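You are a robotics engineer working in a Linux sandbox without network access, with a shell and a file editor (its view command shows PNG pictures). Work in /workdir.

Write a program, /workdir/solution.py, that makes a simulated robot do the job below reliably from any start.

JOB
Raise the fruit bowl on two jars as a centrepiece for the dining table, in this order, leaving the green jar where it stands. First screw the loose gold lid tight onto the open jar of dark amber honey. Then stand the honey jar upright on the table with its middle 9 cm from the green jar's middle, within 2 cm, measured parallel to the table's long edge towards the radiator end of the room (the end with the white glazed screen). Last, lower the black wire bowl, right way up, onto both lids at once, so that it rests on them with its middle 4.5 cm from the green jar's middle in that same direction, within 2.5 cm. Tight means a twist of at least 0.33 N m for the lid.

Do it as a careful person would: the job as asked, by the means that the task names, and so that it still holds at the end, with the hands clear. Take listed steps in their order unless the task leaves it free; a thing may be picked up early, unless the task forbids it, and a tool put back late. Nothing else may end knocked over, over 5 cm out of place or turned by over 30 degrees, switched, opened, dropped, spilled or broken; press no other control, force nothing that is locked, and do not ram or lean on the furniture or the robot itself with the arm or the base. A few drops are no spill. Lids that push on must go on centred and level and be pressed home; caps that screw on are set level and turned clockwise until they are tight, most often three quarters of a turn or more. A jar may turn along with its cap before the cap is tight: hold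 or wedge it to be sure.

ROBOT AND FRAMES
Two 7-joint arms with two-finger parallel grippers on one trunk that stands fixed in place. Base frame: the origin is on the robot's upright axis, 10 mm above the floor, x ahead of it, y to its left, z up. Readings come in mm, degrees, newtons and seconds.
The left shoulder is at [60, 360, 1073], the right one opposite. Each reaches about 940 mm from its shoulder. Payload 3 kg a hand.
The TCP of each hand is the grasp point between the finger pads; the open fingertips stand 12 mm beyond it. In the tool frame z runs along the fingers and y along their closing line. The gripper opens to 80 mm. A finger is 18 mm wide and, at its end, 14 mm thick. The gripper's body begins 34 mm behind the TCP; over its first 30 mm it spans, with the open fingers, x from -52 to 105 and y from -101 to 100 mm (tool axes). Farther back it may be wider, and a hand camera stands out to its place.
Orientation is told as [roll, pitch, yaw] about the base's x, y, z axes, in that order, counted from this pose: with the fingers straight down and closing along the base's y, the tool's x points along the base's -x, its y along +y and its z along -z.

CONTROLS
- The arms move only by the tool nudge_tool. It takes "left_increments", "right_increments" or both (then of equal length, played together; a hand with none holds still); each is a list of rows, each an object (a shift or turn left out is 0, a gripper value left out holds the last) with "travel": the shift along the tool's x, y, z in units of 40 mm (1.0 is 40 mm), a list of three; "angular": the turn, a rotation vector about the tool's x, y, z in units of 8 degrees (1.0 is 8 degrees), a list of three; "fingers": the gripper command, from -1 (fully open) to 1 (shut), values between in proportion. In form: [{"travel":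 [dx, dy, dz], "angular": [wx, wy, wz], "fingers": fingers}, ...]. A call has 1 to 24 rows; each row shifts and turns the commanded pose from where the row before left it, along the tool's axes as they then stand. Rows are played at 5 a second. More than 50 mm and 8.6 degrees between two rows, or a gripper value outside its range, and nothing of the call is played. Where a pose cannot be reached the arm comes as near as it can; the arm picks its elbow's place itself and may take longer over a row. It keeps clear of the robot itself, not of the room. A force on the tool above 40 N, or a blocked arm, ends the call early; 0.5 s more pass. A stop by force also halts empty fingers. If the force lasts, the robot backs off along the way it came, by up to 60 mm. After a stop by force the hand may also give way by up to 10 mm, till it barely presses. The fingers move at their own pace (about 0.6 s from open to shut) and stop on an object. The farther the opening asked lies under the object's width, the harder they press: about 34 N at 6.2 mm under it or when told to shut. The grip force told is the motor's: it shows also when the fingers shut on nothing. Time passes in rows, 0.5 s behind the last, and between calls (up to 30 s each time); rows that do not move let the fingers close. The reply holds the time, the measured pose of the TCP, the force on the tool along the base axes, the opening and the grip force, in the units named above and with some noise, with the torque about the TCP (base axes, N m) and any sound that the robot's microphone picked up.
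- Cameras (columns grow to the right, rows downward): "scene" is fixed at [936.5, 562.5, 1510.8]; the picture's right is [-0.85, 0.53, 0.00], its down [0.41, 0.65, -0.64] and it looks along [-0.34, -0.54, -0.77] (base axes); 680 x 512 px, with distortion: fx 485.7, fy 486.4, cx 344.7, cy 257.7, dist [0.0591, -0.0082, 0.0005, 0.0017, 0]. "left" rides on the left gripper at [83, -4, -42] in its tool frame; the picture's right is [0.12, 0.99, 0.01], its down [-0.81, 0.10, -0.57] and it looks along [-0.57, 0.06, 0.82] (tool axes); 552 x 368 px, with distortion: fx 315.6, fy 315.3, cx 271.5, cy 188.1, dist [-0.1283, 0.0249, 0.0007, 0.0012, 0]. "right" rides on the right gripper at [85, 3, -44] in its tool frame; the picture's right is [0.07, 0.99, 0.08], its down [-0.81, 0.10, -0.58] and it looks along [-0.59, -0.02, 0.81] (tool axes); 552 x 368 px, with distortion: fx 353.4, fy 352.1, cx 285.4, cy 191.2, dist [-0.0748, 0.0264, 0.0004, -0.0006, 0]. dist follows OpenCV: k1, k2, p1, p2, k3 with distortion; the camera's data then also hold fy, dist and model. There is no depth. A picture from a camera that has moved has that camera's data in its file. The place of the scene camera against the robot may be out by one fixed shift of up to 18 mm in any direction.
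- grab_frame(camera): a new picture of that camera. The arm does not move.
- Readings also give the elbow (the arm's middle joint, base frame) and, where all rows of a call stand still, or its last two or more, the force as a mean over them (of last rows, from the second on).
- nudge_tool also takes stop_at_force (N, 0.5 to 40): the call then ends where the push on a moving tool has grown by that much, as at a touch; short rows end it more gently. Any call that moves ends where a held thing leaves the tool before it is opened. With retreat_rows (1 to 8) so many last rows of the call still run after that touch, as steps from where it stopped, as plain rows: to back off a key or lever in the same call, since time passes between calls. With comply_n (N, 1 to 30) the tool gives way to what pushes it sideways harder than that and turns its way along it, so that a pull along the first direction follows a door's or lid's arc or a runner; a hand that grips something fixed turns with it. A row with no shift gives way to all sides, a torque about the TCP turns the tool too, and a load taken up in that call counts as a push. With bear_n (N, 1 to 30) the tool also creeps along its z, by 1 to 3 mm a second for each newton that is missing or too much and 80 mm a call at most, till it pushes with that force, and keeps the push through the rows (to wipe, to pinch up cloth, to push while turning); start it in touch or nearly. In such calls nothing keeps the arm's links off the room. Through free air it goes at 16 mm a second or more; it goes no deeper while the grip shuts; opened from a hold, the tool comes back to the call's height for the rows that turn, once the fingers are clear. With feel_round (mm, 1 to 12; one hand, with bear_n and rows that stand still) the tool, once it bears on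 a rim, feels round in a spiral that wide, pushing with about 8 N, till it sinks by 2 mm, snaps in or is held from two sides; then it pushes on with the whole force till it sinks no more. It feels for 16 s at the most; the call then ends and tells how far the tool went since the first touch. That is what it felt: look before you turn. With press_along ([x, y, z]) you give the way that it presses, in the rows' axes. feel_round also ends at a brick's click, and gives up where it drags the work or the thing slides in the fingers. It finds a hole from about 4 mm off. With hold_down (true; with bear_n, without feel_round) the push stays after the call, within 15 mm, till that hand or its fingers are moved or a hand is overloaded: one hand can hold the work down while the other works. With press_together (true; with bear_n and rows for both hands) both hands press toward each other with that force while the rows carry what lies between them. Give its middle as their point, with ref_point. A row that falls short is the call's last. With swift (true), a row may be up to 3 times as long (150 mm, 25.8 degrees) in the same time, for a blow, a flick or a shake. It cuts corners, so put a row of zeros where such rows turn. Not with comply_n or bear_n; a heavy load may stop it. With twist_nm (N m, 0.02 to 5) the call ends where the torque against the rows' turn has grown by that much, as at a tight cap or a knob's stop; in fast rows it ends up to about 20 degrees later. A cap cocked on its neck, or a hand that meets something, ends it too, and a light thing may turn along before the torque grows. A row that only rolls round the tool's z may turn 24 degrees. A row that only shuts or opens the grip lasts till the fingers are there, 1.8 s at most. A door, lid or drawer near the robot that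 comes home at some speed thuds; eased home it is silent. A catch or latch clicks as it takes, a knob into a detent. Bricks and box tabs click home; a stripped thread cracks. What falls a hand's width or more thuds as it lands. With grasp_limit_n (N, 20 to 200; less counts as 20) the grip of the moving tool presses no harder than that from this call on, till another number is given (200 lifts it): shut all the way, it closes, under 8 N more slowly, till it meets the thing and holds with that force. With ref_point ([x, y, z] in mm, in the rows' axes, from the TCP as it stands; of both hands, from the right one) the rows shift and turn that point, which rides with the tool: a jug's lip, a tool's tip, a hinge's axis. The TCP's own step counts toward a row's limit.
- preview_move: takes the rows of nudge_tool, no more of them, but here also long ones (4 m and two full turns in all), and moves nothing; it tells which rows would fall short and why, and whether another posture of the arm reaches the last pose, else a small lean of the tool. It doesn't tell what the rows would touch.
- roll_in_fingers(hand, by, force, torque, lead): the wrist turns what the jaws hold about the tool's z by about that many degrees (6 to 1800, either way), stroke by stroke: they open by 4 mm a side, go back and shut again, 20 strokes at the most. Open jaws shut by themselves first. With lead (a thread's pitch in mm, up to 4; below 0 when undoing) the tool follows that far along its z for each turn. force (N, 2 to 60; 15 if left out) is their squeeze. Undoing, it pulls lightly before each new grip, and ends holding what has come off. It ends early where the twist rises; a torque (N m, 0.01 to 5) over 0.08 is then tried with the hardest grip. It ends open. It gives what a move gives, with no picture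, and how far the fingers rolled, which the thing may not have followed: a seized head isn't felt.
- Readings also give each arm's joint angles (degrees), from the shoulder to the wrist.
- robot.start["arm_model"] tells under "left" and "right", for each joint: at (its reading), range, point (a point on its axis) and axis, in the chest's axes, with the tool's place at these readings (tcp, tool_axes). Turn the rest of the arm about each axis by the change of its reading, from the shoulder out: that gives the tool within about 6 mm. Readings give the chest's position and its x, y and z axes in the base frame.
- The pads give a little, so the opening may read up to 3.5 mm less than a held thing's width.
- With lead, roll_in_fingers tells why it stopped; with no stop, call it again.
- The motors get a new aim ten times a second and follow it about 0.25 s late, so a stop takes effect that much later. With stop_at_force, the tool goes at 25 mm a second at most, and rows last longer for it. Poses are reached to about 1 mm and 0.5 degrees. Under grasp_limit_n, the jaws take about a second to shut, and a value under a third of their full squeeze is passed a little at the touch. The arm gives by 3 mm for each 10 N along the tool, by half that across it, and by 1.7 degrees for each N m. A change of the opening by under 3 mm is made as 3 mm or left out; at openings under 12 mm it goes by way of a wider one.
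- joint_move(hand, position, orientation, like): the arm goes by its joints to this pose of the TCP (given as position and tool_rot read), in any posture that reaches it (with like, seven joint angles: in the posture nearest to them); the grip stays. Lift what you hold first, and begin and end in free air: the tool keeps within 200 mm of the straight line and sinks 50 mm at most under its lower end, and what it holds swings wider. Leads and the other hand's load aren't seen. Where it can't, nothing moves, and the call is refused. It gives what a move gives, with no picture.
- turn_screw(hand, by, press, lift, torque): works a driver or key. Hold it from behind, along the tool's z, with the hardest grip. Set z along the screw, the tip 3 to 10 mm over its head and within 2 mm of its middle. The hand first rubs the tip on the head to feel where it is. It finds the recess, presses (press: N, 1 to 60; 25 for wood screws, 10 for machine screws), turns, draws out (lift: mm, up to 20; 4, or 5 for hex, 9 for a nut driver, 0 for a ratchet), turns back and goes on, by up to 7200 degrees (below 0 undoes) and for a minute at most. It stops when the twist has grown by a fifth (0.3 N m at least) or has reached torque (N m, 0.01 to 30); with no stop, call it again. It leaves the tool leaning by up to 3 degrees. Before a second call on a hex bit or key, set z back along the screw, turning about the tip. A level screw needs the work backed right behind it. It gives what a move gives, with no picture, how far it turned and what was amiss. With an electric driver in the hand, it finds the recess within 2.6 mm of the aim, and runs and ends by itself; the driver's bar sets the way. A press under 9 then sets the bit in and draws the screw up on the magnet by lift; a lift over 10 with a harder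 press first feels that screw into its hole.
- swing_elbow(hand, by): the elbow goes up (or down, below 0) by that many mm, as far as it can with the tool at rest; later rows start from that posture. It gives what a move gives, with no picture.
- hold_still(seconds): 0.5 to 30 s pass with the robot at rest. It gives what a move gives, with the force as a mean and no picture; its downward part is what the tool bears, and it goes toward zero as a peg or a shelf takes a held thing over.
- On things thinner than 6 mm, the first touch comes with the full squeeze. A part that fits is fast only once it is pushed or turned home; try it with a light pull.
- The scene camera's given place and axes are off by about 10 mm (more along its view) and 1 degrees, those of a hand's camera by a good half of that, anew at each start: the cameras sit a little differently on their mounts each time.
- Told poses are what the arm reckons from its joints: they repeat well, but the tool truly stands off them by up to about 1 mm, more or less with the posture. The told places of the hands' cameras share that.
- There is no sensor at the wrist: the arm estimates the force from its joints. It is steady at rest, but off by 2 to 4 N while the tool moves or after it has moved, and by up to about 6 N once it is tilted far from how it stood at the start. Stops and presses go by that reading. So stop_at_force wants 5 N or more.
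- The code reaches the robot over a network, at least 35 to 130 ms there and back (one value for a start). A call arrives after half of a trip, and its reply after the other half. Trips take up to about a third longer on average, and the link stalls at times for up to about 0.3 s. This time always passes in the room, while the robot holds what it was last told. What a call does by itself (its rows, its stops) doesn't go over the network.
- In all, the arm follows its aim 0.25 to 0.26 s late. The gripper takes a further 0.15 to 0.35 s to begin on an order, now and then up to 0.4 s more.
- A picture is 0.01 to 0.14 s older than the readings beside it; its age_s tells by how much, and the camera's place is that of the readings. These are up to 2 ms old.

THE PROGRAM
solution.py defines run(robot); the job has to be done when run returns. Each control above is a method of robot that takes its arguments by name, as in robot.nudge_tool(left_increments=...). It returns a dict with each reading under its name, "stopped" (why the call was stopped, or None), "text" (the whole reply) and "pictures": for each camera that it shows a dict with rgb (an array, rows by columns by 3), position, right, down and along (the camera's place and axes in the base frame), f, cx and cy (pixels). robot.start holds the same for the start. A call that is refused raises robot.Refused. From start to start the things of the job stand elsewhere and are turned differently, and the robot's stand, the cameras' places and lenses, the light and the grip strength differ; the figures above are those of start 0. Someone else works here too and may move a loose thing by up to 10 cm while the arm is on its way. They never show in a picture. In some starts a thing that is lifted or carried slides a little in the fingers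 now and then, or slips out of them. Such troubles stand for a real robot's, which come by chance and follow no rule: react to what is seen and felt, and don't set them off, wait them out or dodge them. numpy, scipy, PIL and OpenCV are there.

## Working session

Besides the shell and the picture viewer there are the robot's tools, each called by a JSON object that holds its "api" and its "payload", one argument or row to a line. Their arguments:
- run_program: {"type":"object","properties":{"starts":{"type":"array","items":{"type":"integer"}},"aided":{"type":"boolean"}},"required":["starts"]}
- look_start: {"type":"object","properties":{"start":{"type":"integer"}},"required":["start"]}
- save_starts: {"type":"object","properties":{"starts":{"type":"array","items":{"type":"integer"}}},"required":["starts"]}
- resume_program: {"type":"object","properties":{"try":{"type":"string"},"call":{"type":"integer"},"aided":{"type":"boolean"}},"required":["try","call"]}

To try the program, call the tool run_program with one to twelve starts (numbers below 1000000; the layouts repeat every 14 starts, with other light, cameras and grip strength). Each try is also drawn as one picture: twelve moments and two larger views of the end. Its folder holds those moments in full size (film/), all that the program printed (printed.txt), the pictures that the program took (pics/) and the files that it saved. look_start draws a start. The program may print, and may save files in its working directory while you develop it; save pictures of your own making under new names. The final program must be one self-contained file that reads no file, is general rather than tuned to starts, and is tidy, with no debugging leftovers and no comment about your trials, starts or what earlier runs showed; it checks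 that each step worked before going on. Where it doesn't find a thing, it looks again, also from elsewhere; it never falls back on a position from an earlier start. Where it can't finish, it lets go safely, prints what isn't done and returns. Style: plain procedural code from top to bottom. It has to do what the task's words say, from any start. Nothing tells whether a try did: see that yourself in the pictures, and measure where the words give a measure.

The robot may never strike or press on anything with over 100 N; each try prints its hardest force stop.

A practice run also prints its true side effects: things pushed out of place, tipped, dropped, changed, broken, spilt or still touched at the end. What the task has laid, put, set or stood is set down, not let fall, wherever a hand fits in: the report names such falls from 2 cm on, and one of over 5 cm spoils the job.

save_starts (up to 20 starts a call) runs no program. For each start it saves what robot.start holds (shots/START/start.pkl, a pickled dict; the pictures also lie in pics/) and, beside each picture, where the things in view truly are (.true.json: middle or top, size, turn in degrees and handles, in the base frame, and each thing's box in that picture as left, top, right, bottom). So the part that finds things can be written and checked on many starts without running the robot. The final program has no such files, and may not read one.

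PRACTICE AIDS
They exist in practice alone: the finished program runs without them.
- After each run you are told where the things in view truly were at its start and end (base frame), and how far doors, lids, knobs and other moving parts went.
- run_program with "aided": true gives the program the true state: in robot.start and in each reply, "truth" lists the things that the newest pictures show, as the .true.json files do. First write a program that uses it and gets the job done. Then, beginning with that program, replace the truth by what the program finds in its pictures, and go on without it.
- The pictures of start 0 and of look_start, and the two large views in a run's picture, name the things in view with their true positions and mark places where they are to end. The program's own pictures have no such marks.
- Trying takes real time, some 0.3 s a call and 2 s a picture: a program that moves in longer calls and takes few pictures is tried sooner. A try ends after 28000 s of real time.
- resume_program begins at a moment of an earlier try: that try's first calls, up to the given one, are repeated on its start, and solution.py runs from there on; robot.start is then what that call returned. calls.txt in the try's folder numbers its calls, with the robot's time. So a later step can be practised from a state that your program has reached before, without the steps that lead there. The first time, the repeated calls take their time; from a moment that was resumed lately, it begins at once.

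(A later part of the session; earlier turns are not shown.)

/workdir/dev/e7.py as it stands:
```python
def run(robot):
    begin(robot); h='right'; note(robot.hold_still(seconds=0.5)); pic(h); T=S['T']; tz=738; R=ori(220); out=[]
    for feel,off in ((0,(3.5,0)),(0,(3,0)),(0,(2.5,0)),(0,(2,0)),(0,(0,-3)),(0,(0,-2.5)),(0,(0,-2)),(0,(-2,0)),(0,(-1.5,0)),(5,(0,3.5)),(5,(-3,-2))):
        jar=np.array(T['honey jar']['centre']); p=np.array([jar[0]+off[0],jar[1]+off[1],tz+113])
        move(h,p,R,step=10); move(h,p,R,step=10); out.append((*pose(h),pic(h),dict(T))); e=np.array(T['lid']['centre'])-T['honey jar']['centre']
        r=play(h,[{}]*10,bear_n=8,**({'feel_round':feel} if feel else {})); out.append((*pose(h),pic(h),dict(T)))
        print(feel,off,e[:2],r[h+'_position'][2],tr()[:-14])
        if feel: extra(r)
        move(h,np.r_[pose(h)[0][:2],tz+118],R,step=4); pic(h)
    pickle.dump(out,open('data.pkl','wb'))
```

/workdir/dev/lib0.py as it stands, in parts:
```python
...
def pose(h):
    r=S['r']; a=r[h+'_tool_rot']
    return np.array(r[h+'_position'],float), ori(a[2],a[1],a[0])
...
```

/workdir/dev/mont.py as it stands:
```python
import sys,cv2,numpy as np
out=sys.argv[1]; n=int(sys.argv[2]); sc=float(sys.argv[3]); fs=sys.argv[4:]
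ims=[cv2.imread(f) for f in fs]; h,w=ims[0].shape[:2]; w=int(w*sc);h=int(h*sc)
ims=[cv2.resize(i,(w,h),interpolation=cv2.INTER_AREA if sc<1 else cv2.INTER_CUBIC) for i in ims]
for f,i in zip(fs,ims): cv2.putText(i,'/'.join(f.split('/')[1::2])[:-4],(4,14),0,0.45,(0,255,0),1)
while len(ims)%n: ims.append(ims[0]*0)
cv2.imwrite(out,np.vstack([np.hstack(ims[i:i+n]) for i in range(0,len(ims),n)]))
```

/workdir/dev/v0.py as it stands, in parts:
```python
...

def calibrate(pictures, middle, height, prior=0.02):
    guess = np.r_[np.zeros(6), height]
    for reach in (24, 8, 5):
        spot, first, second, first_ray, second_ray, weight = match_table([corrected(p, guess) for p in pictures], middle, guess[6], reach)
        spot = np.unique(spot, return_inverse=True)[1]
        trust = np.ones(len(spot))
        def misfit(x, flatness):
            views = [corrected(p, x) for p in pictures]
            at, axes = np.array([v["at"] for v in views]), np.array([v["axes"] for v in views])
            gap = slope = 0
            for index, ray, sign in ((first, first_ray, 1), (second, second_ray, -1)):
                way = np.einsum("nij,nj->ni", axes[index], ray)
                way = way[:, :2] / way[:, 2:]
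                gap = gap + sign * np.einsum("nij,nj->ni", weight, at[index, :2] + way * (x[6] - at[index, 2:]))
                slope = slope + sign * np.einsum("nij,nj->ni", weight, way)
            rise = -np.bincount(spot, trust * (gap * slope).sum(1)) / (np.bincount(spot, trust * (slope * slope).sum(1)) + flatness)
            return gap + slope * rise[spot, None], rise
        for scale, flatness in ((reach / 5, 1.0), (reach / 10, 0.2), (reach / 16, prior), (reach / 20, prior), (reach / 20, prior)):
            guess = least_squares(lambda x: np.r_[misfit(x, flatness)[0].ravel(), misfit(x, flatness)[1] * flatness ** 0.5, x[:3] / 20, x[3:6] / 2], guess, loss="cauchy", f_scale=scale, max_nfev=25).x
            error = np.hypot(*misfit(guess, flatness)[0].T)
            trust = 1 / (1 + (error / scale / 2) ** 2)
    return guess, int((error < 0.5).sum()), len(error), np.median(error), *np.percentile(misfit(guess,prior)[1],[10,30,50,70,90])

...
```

{"api": "resume_program", "payload": {
  "try": "007_start4",
  "call": 10,
  "aided": true
}}

```text
start 4: the program ran to its end; ended at 94 s after 79 calls; force stops 0; side effects: honey jar/cap is still touched; picture: runs/013_start4/film.png
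truly, at the start (base frame, mm): honey jar middle [570.0, 21.0, 786.0], turned -108.0 degrees; dining table top [676.0, 60.0, 738.0], turned 180.0 degrees; wire fruit bowl middle [710.0, 298.0, 774.0], turned -83.0 degrees; lid middle [686.0, -210.0, 745.0], turned 180.0 degrees; ramekin middle [676.0, -440.0, 760.0], turned 130.0 degrees; jar of pesto middle [724.0, 27.0, 788.0], turned 180.0 degrees
truly, at the end (base frame, mm): honey jar middle [550.0, 10.0, 786.0], turned -106.0 degrees; dining table top [676.0, 60.0, 738.0], turned 180.0 degrees; wire fruit bowl middle [710.0, 298.0, 774.0], turned -83.0 degrees; lid middle [552.0, 12.0, 851.0], turned 40.0 degrees; jar of pesto middle [724.0, 27.0, 788.0], turned 180.0 degrees
0 (3.5, 0) [3. 0.] 847.2 lid [573.0, 22.0, 841.0] 0 jar [570.0, 21.0, 786.0] 0 -1
0 (3, 0) [2. 2.] 847.1 lid [573.0, 23.0, 841.0] 1 jar [570.0, 21.0, 786.0] 0 -1
0 (2.5, 0) [1. 1.] 846.2 lid [572.0, 22.0, 840.0] 3 jar [570.0, 21.0, 786.0] 0 -1
0 (2, 0) [1. 0.] 840.0 lid [571.0, 21.0, 834.0] 2 jar [570.0, 21.0, 787.0] 2 -1
0 (0, -3) [-1. -2.] 846.9 lid [567.0, 17.0, 841.0] 0 jar [567.0, 19.0, 786.0] 0 -1
0 (0, -2.5) [ 0. -1.] 840.3 lid [565.0, 18.0, 834.0] 2 jar [564.0, 17.0, 787.0] 2 -1
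0 (0, -2) [-1. -1.] 846.7 lid [562.0, 15.0, 841.0] 1 jar [562.0, 16.0, 786.0] 0 -1
0 (-2, 0) [-3.  0.] 847.0 lid [560.0, 17.0, 841.0] 0 jar [562.0, 16.0, 786.0] 0 -1
0 (-1.5, 0) [-3.  1.] 847.2 lid [560.0, 17.0, 841.0] 0 jar [562.0, 16.0, 786.0] 0 -1
5 (0, 3.5) [-1.  5.] 839.8 lid [559.0, 17.0, 834.0] 1 jar [558.0, 16.0, 786.0] 1 -1
   >> ['the right tool went since the first touch: [-3.0, -4.4, -7.3]', 'stopped in row 10 (right hand): it sank and bears again, or is held from two sides; the commanded pose is now the measured one'] ['left_mean force', 'right_mean force', 'the right tool went since the first touch', 'stopped in row 10 (right hand)']
5 (-3, -2) [-4. -1.] 837.3 lid [552.0, 12.0, 834.0] 0 jar [552.0, 12.0, 786.0] 0 -1
   >> ['the right tool went since the first touch: [-1.3, -0.4, -9.9]', 'stopped in row 10 (right hand): it sank and bears again, or is held from two sides; the commanded pose is now the measured one'] ['left_mean force', 'right_mean force', 'the right tool went since the first touch', 'stopped in row 10 (right hand)']
```

```bash
cd /workdir; cat > dev/p1_head.py <<'EOF'
"""Cap the honey jar, stand it beside the green jar and rest the wire bowl on both lids.

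Lengths are in mm and angles in degrees, in the base frame. A hand's stance is (yaw, pitch, roll),
with the yaw counted on past 180 so that it also says which way round the wrist is wound.
Everything learnt on the way is kept in one dict, job. A step that goes wrong raises RuntimeError.
"""

import cv2
import numpy as np
from scipy.optimize import least_squares
from scipy.spatial.transform import Rotation

# What the job asks for.
JAR_SPACING = 90.0
BOWL_OFFSET = 45.0
FIRM_TWIST = 0.6  # N m; well over the 0.33 asked, since the wrists read torque only roughly

# The things: height and radius of the top rim, and the radius of the whole outline.
HEIGHT = {"lid": 14.0, "open jar": 96.0, "honey jar": 100.0, "green jar": 100.0, "ramekin": 45.0, "bowl": 73.0}
RIM = {"lid": 28.5, "open jar": 25.5, "honey jar": 28.5, "green jar": 28.5, "ramekin": 40.5, "bowl": 135.0}
RADIUS = {"lid": 30.0, "open jar": 35.0, "honey jar": 35.0, "green jar": 34.0, "ramekin": 43.0, "bowl": 137.0}
COLOUR = {"lid": "gold", "open jar": "amber", "honey jar": "gold", "green jar": "green", "ramekin": "white",
          "bowl": "black"}
BOWL_HOOPS = ((135.0, 71.0, 4.0), (124.0, 43.0, 2.5), (60.0, 2.0, 3.5))  # radius, height, wire thickness
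USUAL_TABLE_HEIGHT = 735.0  # only where the search for the true height begins

# The robot.
UP = np.array([0.0, 0.0, 1.0])
FINGERS_DOWN = np.diag([-1.0, 1.0, -1.0])
SIDE = {"left": 1.0, "right": -1.0}
SHOULDER = {hand: np.array([60.0, 360.0 * side, 1073.0]) for hand, side in SIDE.items()}
FINGERTIP = 12.0
EOF
cat > dev/p3_vision.py <<'EOF'


# ---------------------------------------------------------------- cameras

def mounted(shot, fix):
    """A shot with its camera's place and axes put right by fix: a shift and a turn in the camera's axes."""
    axes = np.column_stack([shot["right"], shot["down"], shot["along"]])
    return dict(shot, at=shot["position"] + axes @ fix[:3], axes=axes @ turn_by(fix[3:6]))


def project(view, points):
    """The pixels of points, and which of them lie in the picture and are not behind a finger."""
    local = (points - view["at"]) @ view["axes"]
    depth = np.maximum(local[..., 2], 1e-3)
    x, y = np.clip(local[..., 0] / depth, -1.4, 1.4), np.clip(local[..., 1] / depth, -1.1, 1.1)
    k1, k2, p1, p2, k3 = view.get("dist", np.zeros(5))
    r2 = x * x + y * y
    gain = 1 + r2 * (k1 + r2 * (k2 + r2 * k3))
    u = view["cx"] + view["f"] * (x * gain + 2 * p1 * x * y + p2 * (r2 + 2 * x * x))
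    v = view["cy"] + view.get("fy", view["f"]) * (y * gain + p1 * (r2 + 2 * y * y) + 2 * p2 * x * y)
    rows, columns = view["free"].shape
    seen = view["free"][np.clip(v, 0, rows - 1).astype(int), np.clip(u, 0, columns - 1).astype(int)] > 0
    return np.stack([u, v], -1), seen & (local[..., 2] > 5)


def sample(image, pixels):
    return cv2.remap(image, pixels.astype(np.float32), None, cv2.INTER_LINEAR, borderMode=cv2.BORDER_REPLICATE)


def blank_out(view, points):
    """Mark the outline of these points as not to be used."""
    outline = cv2.convexHull(project(view, points.reshape(-1, 3))[0].astype(np.int32))
    cv2.fillConvexPoly(view["free"], outline, 0)


def make_view(shot, fix, position, axes, opening):
    view = mounted(shot, fix)
    view["free"] = np.pad(np.ones(np.array(shot["rgb"].shape[:2]) - 6, np.uint8), 3)
    for side in (-1, 1):
        finger = box_points((-11, 11), (opening / 2 - 2, opening / 2 + 22), (-15, FINGERTIP + 2)) * [1, side, 1]
        blank_out(view, position + finger @ axes.T)
    return view


def look(job, hand):
    """A picture from a hand that has come to rest."""
    settle(job)
    shot = job["robot"].grab_frame(camera=hand)["pictures"][hand]
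    return make_view(shot, job["fix"][hand], *pose(job, hand), opening(job, hand))


def look_at(job, hand, point, distance, yaw, pitch):
    """Aim a hand's camera at a point from that distance, or as nearly so as the arm reaches."""
    lens, along = job["mount"][hand]
    stance = (yaw, pitch, 0)
    position = point - tool_axes(stance) @ (lens + distance * along)
    while not within_reach(hand, position, stance):
        position[:2] += 0.01 * (SHOULDER[hand] - position)[:2]
    travel(job, hand, position, stance)
    return look(job, hand)


def match_patch(patch, area):
    """How far from the middle of area the patch lies, and how sure that is by direction; or None."""
    score = cv2.matchTemplate(area, patch, cv2.TM_CCOEFF_NORMED)
    a, b = np.unravel_index(score.argmax(), score.shape)
    if score[a, b] < 0.85 or min(a, b) == 0 or max(a, b) == len(score) - 1:
        return None
    s = score[a - 1:a + 2, b - 1:b + 2].astype(float)
    cross = (s[0, 2] + s[2, 0] - s[2, 2] - s[0, 0]) / 4
    bend = np.array([[2 * s[1, 1] - s[2, 1] - s[0, 1], cross], [cross, 2 * s[1, 1] - s[1, 2] - s[1, 0]]])
    if np.linalg.eigvalsh(bend)[0] < 0.004:
        return None
    peak = [a, b] + np.linalg.solve(bend, [(s[2, 1] - s[0, 1]) / 2, (s[1, 2] - s[1, 0]) / 2])
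    return peak - len(score) // 2, np.linalg.cholesky(bend / np.trace(bend)).T


def match_table(views, middle, height, reach):
    """Marks on the table that two views share: mark number, both views' numbers, both rays, weight."""
    grid = level_grid([middle[0], middle[1], height], 250, 300, 1.0)
    half, span = 14, 14 + reach
    maps = []
    for view in views:
        pixels, seen = project(view, grid)
        grey = np.sqrt(sample(view["rgb"].astype(np.float32).mean(2), pixels))
        seen &= np.linalg.norm(grid - view["at"], axis=-1) < 2.2 * (view["at"][2] - height)
        usable = cv2.erode(seen.astype(np.uint8), np.ones((2 * half + 3, 2 * half + 3), np.uint8))
        detail = cv2.GaussianBlur(grey, (0, 0), 1.2) - cv2.GaussianBlur(grey, (0, 0), 5)
        maps.append((detail, np.pad(usable[span:-span, span:-span], span)))
    pairs, mark = [], 0
    for i, (first, usable) in enumerate(maps):
        corners = cv2.goodFeaturesToTrack(first, 120, 0.004, 12, mask=usable, blockSize=11)
        for c, r in [] if corners is None else corners[:, 0].astype(int):
            mark += 1
            for j, (second, shown) in enumerate(maps):
                if j == i or not shown[r, c]:
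                    continue
                match = match_patch(first[r - half:r + half + 1, c - half:c + half + 1],
                                    second[r - span:r + span + 1, c - span:c + span + 1])
                if match:
                    ray = (grid[r, c] - views[i]["at"]) @ views[i]["axes"]
                    other_ray = (grid[r, c] + [*match[0], 0] - views[j]["at"]) @ views[j]["axes"]
                    pairs.append((mark, (i, j), (ray, other_ray), match[1]))
    if len(pairs) < 60:
        raise RuntimeError("the cameras see too little of the table")
    return [np.array(column) for column in zip(*pairs)]


def table_misfit(guess, shots, matches, trust, flatness):
    """How badly the rays to each mark miss each other, if each mark may stand a little off the level."""
    mark, numbers, rays, weight = matches
    views = [mounted(shot, guess) for shot in shots]
    at = np.array([view["at"] for view in views])[numbers]
    way = np.einsum("nkij,nkj->nki", np.array([view["axes"] for view in views])[numbers], rays)
    way = way[..., :2] / way[..., 2:]
    hit = at[..., :2] + way * (guess[6] - at[..., 2:])
    gap = np.einsum("nij,nj->ni", weight, hit[:, 0] - hit[:, 1])
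    slope = np.einsum("nij,nj->ni", weight, way[:, 0] - way[:, 1])
    stiffness = np.bincount(mark, trust * (slope * slope).sum(1)) + flatness
    rise = -np.bincount(mark, trust * (gap * slope).sum(1)) / stiffness
    return np.r_[(gap + slope * rise[mark, None]).ravel(), rise * flatness ** 0.5, guess[:3] / 20, guess[3:6] / 2]


def solve_mount(shots, middle, height):
    """The fix of a camera's mount that makes its shots agree, and the level of the marks in them."""
    guess = np.r_[np.zeros(6), height]
    for reach in (24, 8, 5):
        matches = match_table([mounted(shot, guess) for shot in shots], middle, guess[6], reach)
        trust = np.ones(len(matches[0]))
        for scale, flatness in ((reach / 5, 1.0), (reach / 10, 0.2), (reach / 16, 0.03), (reach / 20, 0.03)):
            data = (shots, matches, trust, flatness)
            guess = least_squares(table_misfit, guess, args=data, loss="cauchy", f_scale=scale, max_nfev=25).x
            error = np.linalg.norm(table_misfit(guess, *data)[:2 * len(trust)].reshape(-1, 2), axis=1)
            trust = 1 / (1 + (error / scale / 2) ** 2)
    if np.median(error) > 0.7:
        raise RuntimeError("a hand's pictures do not agree with each other")
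    return guess[:6], guess[6]


# ---------------------------------------------------------------- finding things in pictures

def tints(rgb):
    """Green against red, blue against green, and brightness, as logarithms."""
    red, green, blue = np.moveaxis(np.log(rgb.astype(np.float32) + 8), -1, 0)
    return np.stack([green - red, blue - green, np.maximum(red, green)], -1)


def colour_map(view, colour, wood):
    """From 0 to 1, how well each pixel has the colour, judged against that of the table's wood."""
    greener, bluer, brighter = np.moveaxis(tints(cv2.blur(view["rgb"], (3, 3))) - wood, -1, 0)
    tests = {"gold": ((-bluer - 0.1) / 0.2, (greener + 0.3) / 0.15, (0.45 - greener) / 0.15),
             "amber": ((-greener - 0.35) / 0.3, (-brighter - 0.15) / 0.3),
             "green": ((greener - 0.4) / 0.15, (0.6 - bluer) / 0.2),
             "white": ((bluer - 0.15) / 0.2, (greener - 0.05) / 0.1, (brighter + 0.7) / 0.3),
             "black": ((-brighter - 0.9) / 0.4, (greener + 0.4) / 0.2, (bluer + 0.1) / 0.2)}[colour]
    return np.clip(np.min(tests, axis=0), 0, 1).astype(np.float32)


def edge_map(view, blur):
    """Each pixel's edge direction as cosine and sine of twice its angle, faded where the edge is weak."""
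    smooth = cv2.GaussianBlur(np.sqrt(view["rgb"].astype(np.float32) + 4), (0, 0), 0.9)
    dy, dx = np.gradient(smooth, axis=(0, 1))
    strength = (dx * dx + dy * dy).sum(-1, keepdims=True) + 0.15
    return cv2.GaussianBlur(np.stack([(dx * dx - dy * dy).sum(-1), 2 * (dx * dy).sum(-1)], -1) / strength, (0, 0), blur)


def outline_score(view, edges, rings):
    """From -1 to 1, how well edges run along each of these rings, as far as it is in view."""
    pixels, seen = project(view, rings)
    way = np.roll(pixels, -1, 1) - np.roll(pixels, 1, 1)
    angle = 2 * np.arctan2(way[..., 1], way[..., 0])
    edge = sample(edges, pixels)
    along = -edge[..., 0] * np.cos(angle) - edge[..., 1] * np.sin(angle)
    return (along * seen).sum(1) / np.maximum(seen.sum(1), 0.55 * seen.shape[1])


def thing_scores(view, name, tops, wood, blur):
    """How well the thing's rim and its colour show with the middle of its top at each of these points."""
    edges, colours = edge_map(view, blur), colour_map(view, COLOUR[name], wood)
    depth = {"open jar": 30.0, "bowl": HEIGHT["bowl"]}.get(name, 0.0)
    disc = np.vstack([ring(9, 5), ring(17, 8), ring(23, 11)]) - depth * UP
    outline, colour = [], []
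    for part in np.array_split(tops[:, None], len(tops) // 8000 + 1):
        pixels, seen = project(view, part + disc)
        colour.append((sample(colours, pixels) * seen).sum(1) / np.maximum(seen.sum(1), len(disc) / 2))
        outline.append(np.zeros(len(part)))
        likely = colour[-1] > 0.15
        if likely.any():
            outline[-1][likely] = outline_score(view, edges, part[likely] + ring(RIM[name], 72))
    return np.maximum(np.concatenate(outline), 0), np.concatenate(colour)


def spot(job, hand, view, name, near, span):
    """Where the thing stands within span of a point by this view, and how well it shows there (0 to 1)."""
    best = np.array([near[0], near[1], job["table"] + HEIGHT[name] - 1])
    pixel = np.linalg.norm(best - view["at"]) / view["f"]
    for reach, step, blur in ((span, 2.0, max(1.0, 1.5 / pixel)), (2.5, 0.25, max(0.8, 0.6 / pixel))):
        tops = level_grid(best, min(reach, 260), reach, step).reshape(-1, 3)
        outline, colour = thing_scores(view, name, tops, job["wood"][hand], blur)
        inward = (tops[:, :2] - job["edge"]) @ job["inward"]
        score = colour if name == "bowl" else outline * np.minimum(colour / 0.7, 1)
        score = score * (inward > 0) * (inward < 400)
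        best = tops[score.argmax()]
    return best[:2], score.max()


def centre_of_mouth(view, top):
    """The middle of the open jar's mouth seen from above, about which its glass rings are roundest."""
    image = cv2.GaussianBlur(np.sqrt(view["rgb"].astype(np.float32)), (0, 0), 0.7)
    rings = ring(RIM["open jar"] + np.arange(-5.5, 4.5, 0.4), 72)
    for reach, step in ((4.9, 0.7), (0.6, 0.15)):
        tops = level_grid(top, reach, reach, step).reshape(-1, 3)
        steps = np.array([np.diff(sample(image, project(view, point + rings)[0]), axis=0) for point in tops])
        top = tops[(np.tanh(steps / 0.3).mean(2) ** 2).mean((1, 2)).argmax()]
    return top[:2]


def bowl_hoops(bowl, count):
    """Points on the bowl's hoops; bowl is the middle of its foot and its lean about x and y."""
    hoops = np.array([ring(radius, count) + height * UP for radius, height, _ in BOWL_HOOPS])
    return bowl[:3] + hoops @ turn_by([bowl[3], bowl[4], 0]).T


def wires_near(view, hoops, reach):
    """For each hoop point, the dark wire within reach that runs its way: pixel, normal and whether found."""
    grey = cv2.GaussianBlur(np.log(view["rgb"].max(2).astype(np.float32) + 20), (0, 0), 0.6)
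    wires, normals, found = [], [], []
    for hoop, (_, _, thickness) in zip(hoops, BOWL_HOOPS):
        pixels, seen = project(view, hoop)
        way = np.roll(pixels, -1, 0) - np.roll(pixels, 1, 0)
        normal = way[:, ::-1] * [1, -1] / (np.linalg.norm(way, axis=1, keepdims=True) + 1e-9)
        scale = view["f"] / np.maximum((hoop - view["at"]) @ view["axes"][:, 2], 20)
        offsets = np.linspace(-reach, reach, 61)
        across = pixels[:, None] + offsets[:, None] * (scale[:, None] * normal)[:, None]
        beside = (np.maximum(0.8 * thickness * scale, 2.0)[:, None] * normal)[:, None]
        one, middle, other = (cv2.blur(sample(grey, across + side * beside), (1, 7)) for side in (-1, 0, 1))
        darker = np.minimum(one, other) - middle
        best = (darker * (1 - 0.4 * (offsets / reach) ** 2)).argmax(1)
        each = np.arange(len(hoop))
        wires.append(across[each, best])
        normals.append(normal / scale[:, None])
        found.append(seen & (darker[each, best] > 0.1))
    return np.array(wires), np.array(normals), np.array(found)


def bowl_misfit(bowl, views, sightings):
    """How far, in mm, the wires that were found lie off the hoops."""
    hoops = bowl_hoops(bowl, 360)
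    return np.concatenate([((project(view, hoops)[0] - wires) * normals).sum(-1)[found]
                           for view, (wires, normals, found) in zip(views, sightings)])


def fit_bowl(views, bowl):
    """The bowl's pose by its wires, from a guess, and the share of the hoops in view that then lies on wire."""
    for reach in (22, 15, 10, 6, 3, 2):
        sightings = [wires_near(view, bowl_hoops(bowl, 360), reach) for view in views]
        if sum(found.sum() for _, _, found in sightings) < 60:
            return bowl, 0.0
        bowl = least_squares(bowl_misfit, bowl, args=(views, sightings), loss="cauchy", f_scale=reach / 6,
                             max_nfev=20).x
    in_view = sum(project(view, bowl_hoops(bowl, 360))[1].sum() for view in views)
    return bowl, (abs(bowl_misfit(bowl, views, sightings)) < 1.2).sum() / max(in_view, 250)


def find_table_edge(views, height):
    """A point on the table's near long edge and the direction from it into the table."""
    angles = np.radians(np.arange(-25, 25, 0.2))
    offsets, lengths = np.arange(330.0, 720.0, 2.0), np.arange(-500.0, 600.0, 20.0)
    warmth = [cv2.GaussianBlur(-tints(view["rgb"])[..., :2].sum(-1), (0, 0), 1.0) for view in views]
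    scores = np.zeros((len(angles), len(offsets) - 4))
    for k, angle in enumerate(angles):
        x, y = np.broadcast_arrays(offsets[:, None] - lengths * np.sin(angle), lengths * np.cos(angle))
        for view, warm in zip(views, warmth):
            pixels, seen = project(view, np.stack([x, y, np.full(x.shape, height)], -1))
            values = sample(warm, pixels)
            scores[k] += (np.clip(values[4:] - values[:-4], -1.5, 1.5) * (seen[4:] & seen[:-4])).sum(1)
    k, n = np.unravel_index(scores.argmax(), scores.shape)
    if scores[k, n] < 15:
        raise RuntimeError("the table's edge is not to be seen")
    return np.array([offsets[n + 2], 0.0]), heading(np.degrees(angles[k]))[:2]
EOF
cat > dev/p2a_geom.py <<'EOF'


# ---------------------------------------------------------------- geometry

def heading(angle):
    return np.array([np.cos(np.radians(angle)), np.sin(np.radians(angle)), 0.0])


def bearing(way):
    return np.degrees(np.arctan2(way[1], way[0]))


def turn_by(vector):
    return Rotation.from_rotvec(vector, degrees=True).as_matrix()


def tool_axes(stance):
    return Rotation.from_euler("ZYX", stance, degrees=True).as_matrix() @ FINGERS_DOWN


def ring(radius, count):
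    angle = np.arange(count) * 2 * np.pi / count
    return np.multiply.outer(radius, np.stack([np.cos(angle), np.sin(angle), 0 * angle], -1))


def level_grid(middle, x_span, y_span, step):
    x, y = np.meshgrid(np.arange(-x_span, x_span + 0.01, step), np.arange(-y_span, y_span + 0.01, step), indexing="ij")
    return middle + np.stack([x, y, 0 * x], -1)


def box_points(*limits):
    """Points about 10 mm apart that fill a box, given its limits along x, y and z."""
    ticks = [np.linspace(low, high, int((high - low) / 11) + 2) for low, high in limits]
    return np.stack(np.meshgrid(*ticks), -1).reshape(-1, 3)
EOF
cat > dev/off.py <<'EOF'
import pickle,glob,time,sys
for f in ('p1_head','p2a_geom','p3_vision'): exec(open(f'/workdir/dev/{f}.py').read())
np.set_printoptions(precision=2,suppress=True,linewidth=220)
C=pickle.load(open('/workdir/tmp/cal.pkl','rb'))
TN={'lid':'lid','open jar':'honey jar','honey jar':'honey jar','green jar':'jar of pesto','ramekin':'ramekin','bowl':'wire fruit bowl'}
def sets():
    for f in sorted(glob.glob('runs/01[01]_*/data.pkl')):
        out,T=pickle.load(open(f,'rb')); tz=T['dining table']['top'][2]
        V=[(o[0],o[1],make_view(o[4],C[f,'right'] if o[0]=='right' else np.zeros(6),o[2],o[3],80)) for o in out]
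        job={'table':tz,'wood':{}}
        su=[v for v in V if v[1]=='survey']
        job['edge'],job['inward']=find_table_edge([v[2] for v in su],tz)
        for h,_,v in su:
            px,seen=project(v,level_grid([job['edge'][0]+150,v['at'][1],tz],70,300,5)); job['wood'][h]=np.median(tints(sample(v['rgb'],px))[seen],0)
        yield f[9:16],job,V,T
EOF
cat > dev/t1.py <<'EOF'
exec(open('dev/off.py').read())
R={}
for n,job,V,T in sets():
    t=T['dining table']; s=f"{n} yaw {bearing(job['inward'])-(t['yaw']%360-180):.1f} off {(np.array(t['top'][:2])-job['edge'])@job['inward']:.0f} "
    for name in ('lid','open jar','green jar','ramekin','bowl'):
        r=[spot(job,h,v,name,[700,v['at'][1]],380) for h,tag,v in V if tag=='survey']
        if TN[name] not in T: s+=f"| {name} ? {max(x[1] for x in r):.2f}"; continue
        c=np.array(T[TN[name]]['centre'][:2])
        s+=f'| {name[:5]} '+' '.join(f"{np.linalg.norm(p-c):.0f}:{q:.2f}" for p,q in r if q>0.1)
    print(s)
    c=np.array(T['lid']['centre'][:2])
    for k,v in enumerate([v for h,tag,v in V if tag=='cal' and h=='right']):
        p,q=spot(job,'right',v,'lid',c+[20,10],130); d=v['along'][:2]/np.linalg.norm(v['along'][:2]); R.setdefault(k,[]).append([(p-c)@d,(p-c)@[-d[1],d[0]],q])
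for k in R: print(k,np.mean(R[k],0),np.std(R[k],0),np.min(R[k],0)[2])
EOF
time python3 dev/t1.py
```

```text
start20 yaw 0.2 off 145 | lid 1:0.73 2:0.71| open  2:0.66 1:0.68| green 6:0.75 1:0.72 42:0.23| ramek 453:0.34 2:0.82 2:0.81| bowl 7:1.00 863:0.30 1112:0.40
start21 yaw -0.2 off 149 | lid 1:0.66 1:0.82| open  9:0.36 2:0.66| green 14:0.55 1:0.73 1:0.66| ramek 412:0.33 3:0.81 2:0.81| bowl 4:1.00 752:0.28 1086:0.52
start22 yaw 0.6 off 147 | lid 2:0.64 1:0.69| open  83:0.12 3:0.51 4:0.53| green 1:0.84 2:0.82| ramek 505:0.47 552:0.24 3:0.79| bowl 8:1.00 13:1.00 511:0.22
start23 yaw -0.8 off 151 | lid 2:0.78 2:0.82| open  42:0.11 1:0.43 0:0.42| green 4:0.72 2:0.77| ramek 921:0.36 1:0.79 2:0.80| bowl 5:1.00 752:0.50 914:0.51
start24 yaw -1.6 off 141 | lid 1:0.67 1:0.79| open  23:0.14 3:0.48 4:0.26| green 52:0.41 1:0.69 2:0.75| ramek 858:0.37 5:0.80 5:0.75| bowl 10:1.00 244:0.35 888:0.46
start25 yaw -0.2 off 145 | lid 2:0.73 2:0.75| open  1:0.59 0:0.42| green 9:0.70 1:0.80 1:0.77| ramek 498:0.39 4:0.74 4:0.82| bowl 6:1.00 14:1.00 923:0.32
start26 yaw 0.6 off 148 | lid 309:0.13 2:0.68 0:0.74| open  2:0.73 2:0.72| green 14:0.77 0:0.83 0:0.76| ramek 1181:0.46 469:0.26 2:0.75| bowl 14:1.00 16:1.00 934:0.31
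start27 yaw -0.2 off 147 | lid 2:0.62 2:0.81| open  2:0.39 2:0.38| green 6:0.74 3:0.68| ramek 1052:0.45 42:0.51 2:0.79| bowl 5:1.00 708:0.34 867:0.37
start28 yaw -0.4 off 143 | lid 1:0.74 1:0.76| open  3:0.63 2:0.47| green 8:0.72 2:0.74 19:0.50| ramek 503:0.30 142:0.25 1:0.78| bowl 12:1.00 7:1.00 916:0.60
start29 yaw -0.8 off 153 | lid 0:0.73 1:0.77| open  75:0.20 2:0.56 3:0.48| green 11:0.72 0:0.83 1:0.83| ramek 529:0.33 44:0.54 3:0.77| bowl 4:1.00 706:0.49 852:0.50
start30 yaw -1.4 off 147 | lid 2:0.69 1:0.72| open  1:0.59 3:0.52| green 1:0.84 1:0.84| ramek 474:0.53 3:0.78 3:0.77| bowl 8:1.00 14:1.00 640:0.51
start31 yaw -0.0 off 147 | lid 3:0.71 1:0.78| open  1:0.54 5:0.73| green 2:0.74 1:0.73| ramek 816:0.35 929:0.54 3:0.81| bowl 531:1.00 35:1.00 408:0.26
start32 yaw -0.0 off 148 | lid 1:0.65 1:0.73| open  8:0.40 2:0.71 41:0.16| green 8:0.71 1:0.73 20:0.40| ramek 720:0.29 44:0.57 2:0.79| bowl 15:1.00 16:1.00 844:0.38
start33 yaw -0.2 off 150 | lid 4:0.63 1:0.80| open  3:0.41 3:0.34| green 2:0.67 2:0.69| ramek 1107:0.42 282:0.39 5:0.79| bowl 23:1.00 66:0.73 413:0.33
0 [-1.03  0.31  0.74] [1.06 0.79 0.05] 0.5963022028945768
1 [-0.45  0.1   0.77] [1.1  0.74 0.09] 0.47694566834355434
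2 [-0.53  0.08  0.74] [0.96 0.36 0.03] 0.6909269792027352
3 [-0.07  0.15  0.82] [0.76 0.49 0.03] 0.7752771859806374
4 [-0.25 -0.09  0.85] [0.47 0.79 0.04] 0.7031298530615474
real	0m45.895s
user	0m45.090s
sys	0m2.501s
```

```bash
cd /workdir; cat > dev/t2.py <<'EOF'
exec(open('dev/off.py').read())
H0=np.array(BOWL_HOOPS)
for k,(n,job,V,T) in enumerate(sets()):
    if k>4: break
    vs=[v for h,tag,v in V if h=='left' and tag=='cal']; c=T['wire fruit bowl']['centre']
    x=np.r_[c[0],c[1],job['table'],0,0,np.zeros(6),H0[0,0],H0[1,:2],H0[2,:2]]
    def setup(x):
        global BOWL_HOOPS
        BOWL_HOOPS=((x[11],71,4),(x[12],x[13],2.5),(x[14],x[15],3.5)); return [mounted(v,x[5:11]) for v in vs]
    for reach in (12,12,8,5,3,2):
        si=[wires_near(v,bowl_hoops(x[:5],360),reach) for v in setup(x)]
        s=least_squares(lambda x:bowl_misfit(x[:5],setup(x),si),x,loss='cauchy',f_scale=reach/6,max_nfev=20); x=s.x
    print(n,x[:5]-[c[0],c[1],job['table'],0,0],x[5:11],x[11:],np.median(abs(s.fun)).round(2),np.mean([f.mean(1) for _,_,f in si],0))
EOF
python3 dev/t2.py; python3 dev/mont.py tmp/a.png 3 1 $(ls runs/013_start4/pics/*right.png | tail -33 | sed -n '1p;2p;11p')
```

```text
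start20 [ 0.59  0.51  2.08 -0.05 -0.15] [-4.06 -0.71 -4.63  0.36  0.45 -0.2 ] [135.64 121.77  32.59  59.82  -1.36] 0.18 [1.   0.97 0.95]
start21 [-0.04 -0.04  1.93  0.13  0.05] [ 1.45  0.77  7.17 -0.09  0.08 -0.24] [135.   121.23  32.92  59.75  -1.18] 0.17 [1.   0.98 0.92]
start22 [-0.26  1.01  2.97  0.27  0.05] [ 1.11  1.14  4.92 -0.34 -0.78  1.47] [134.21 120.44  33.09  59.27  -1.36] 0.15 [0.99 0.97 0.89]
start23 [ 1.15 -1.1   0.17 -0.04  0.02] [-1.2   1.2  10.5   0.12  0.12  0.47] [132.64 119.12  33.45  58.75  -0.31] 0.13 [1.   0.99 0.95]
start24 [ 1.14  0.14  2.32  0.11 -0.74] [ 2.28 -4.   -4.08  0.16 -0.32  0.34] [134.29 120.48  33.05  59.19  -0.99] 0.17 [1.   0.99 0.83]
```

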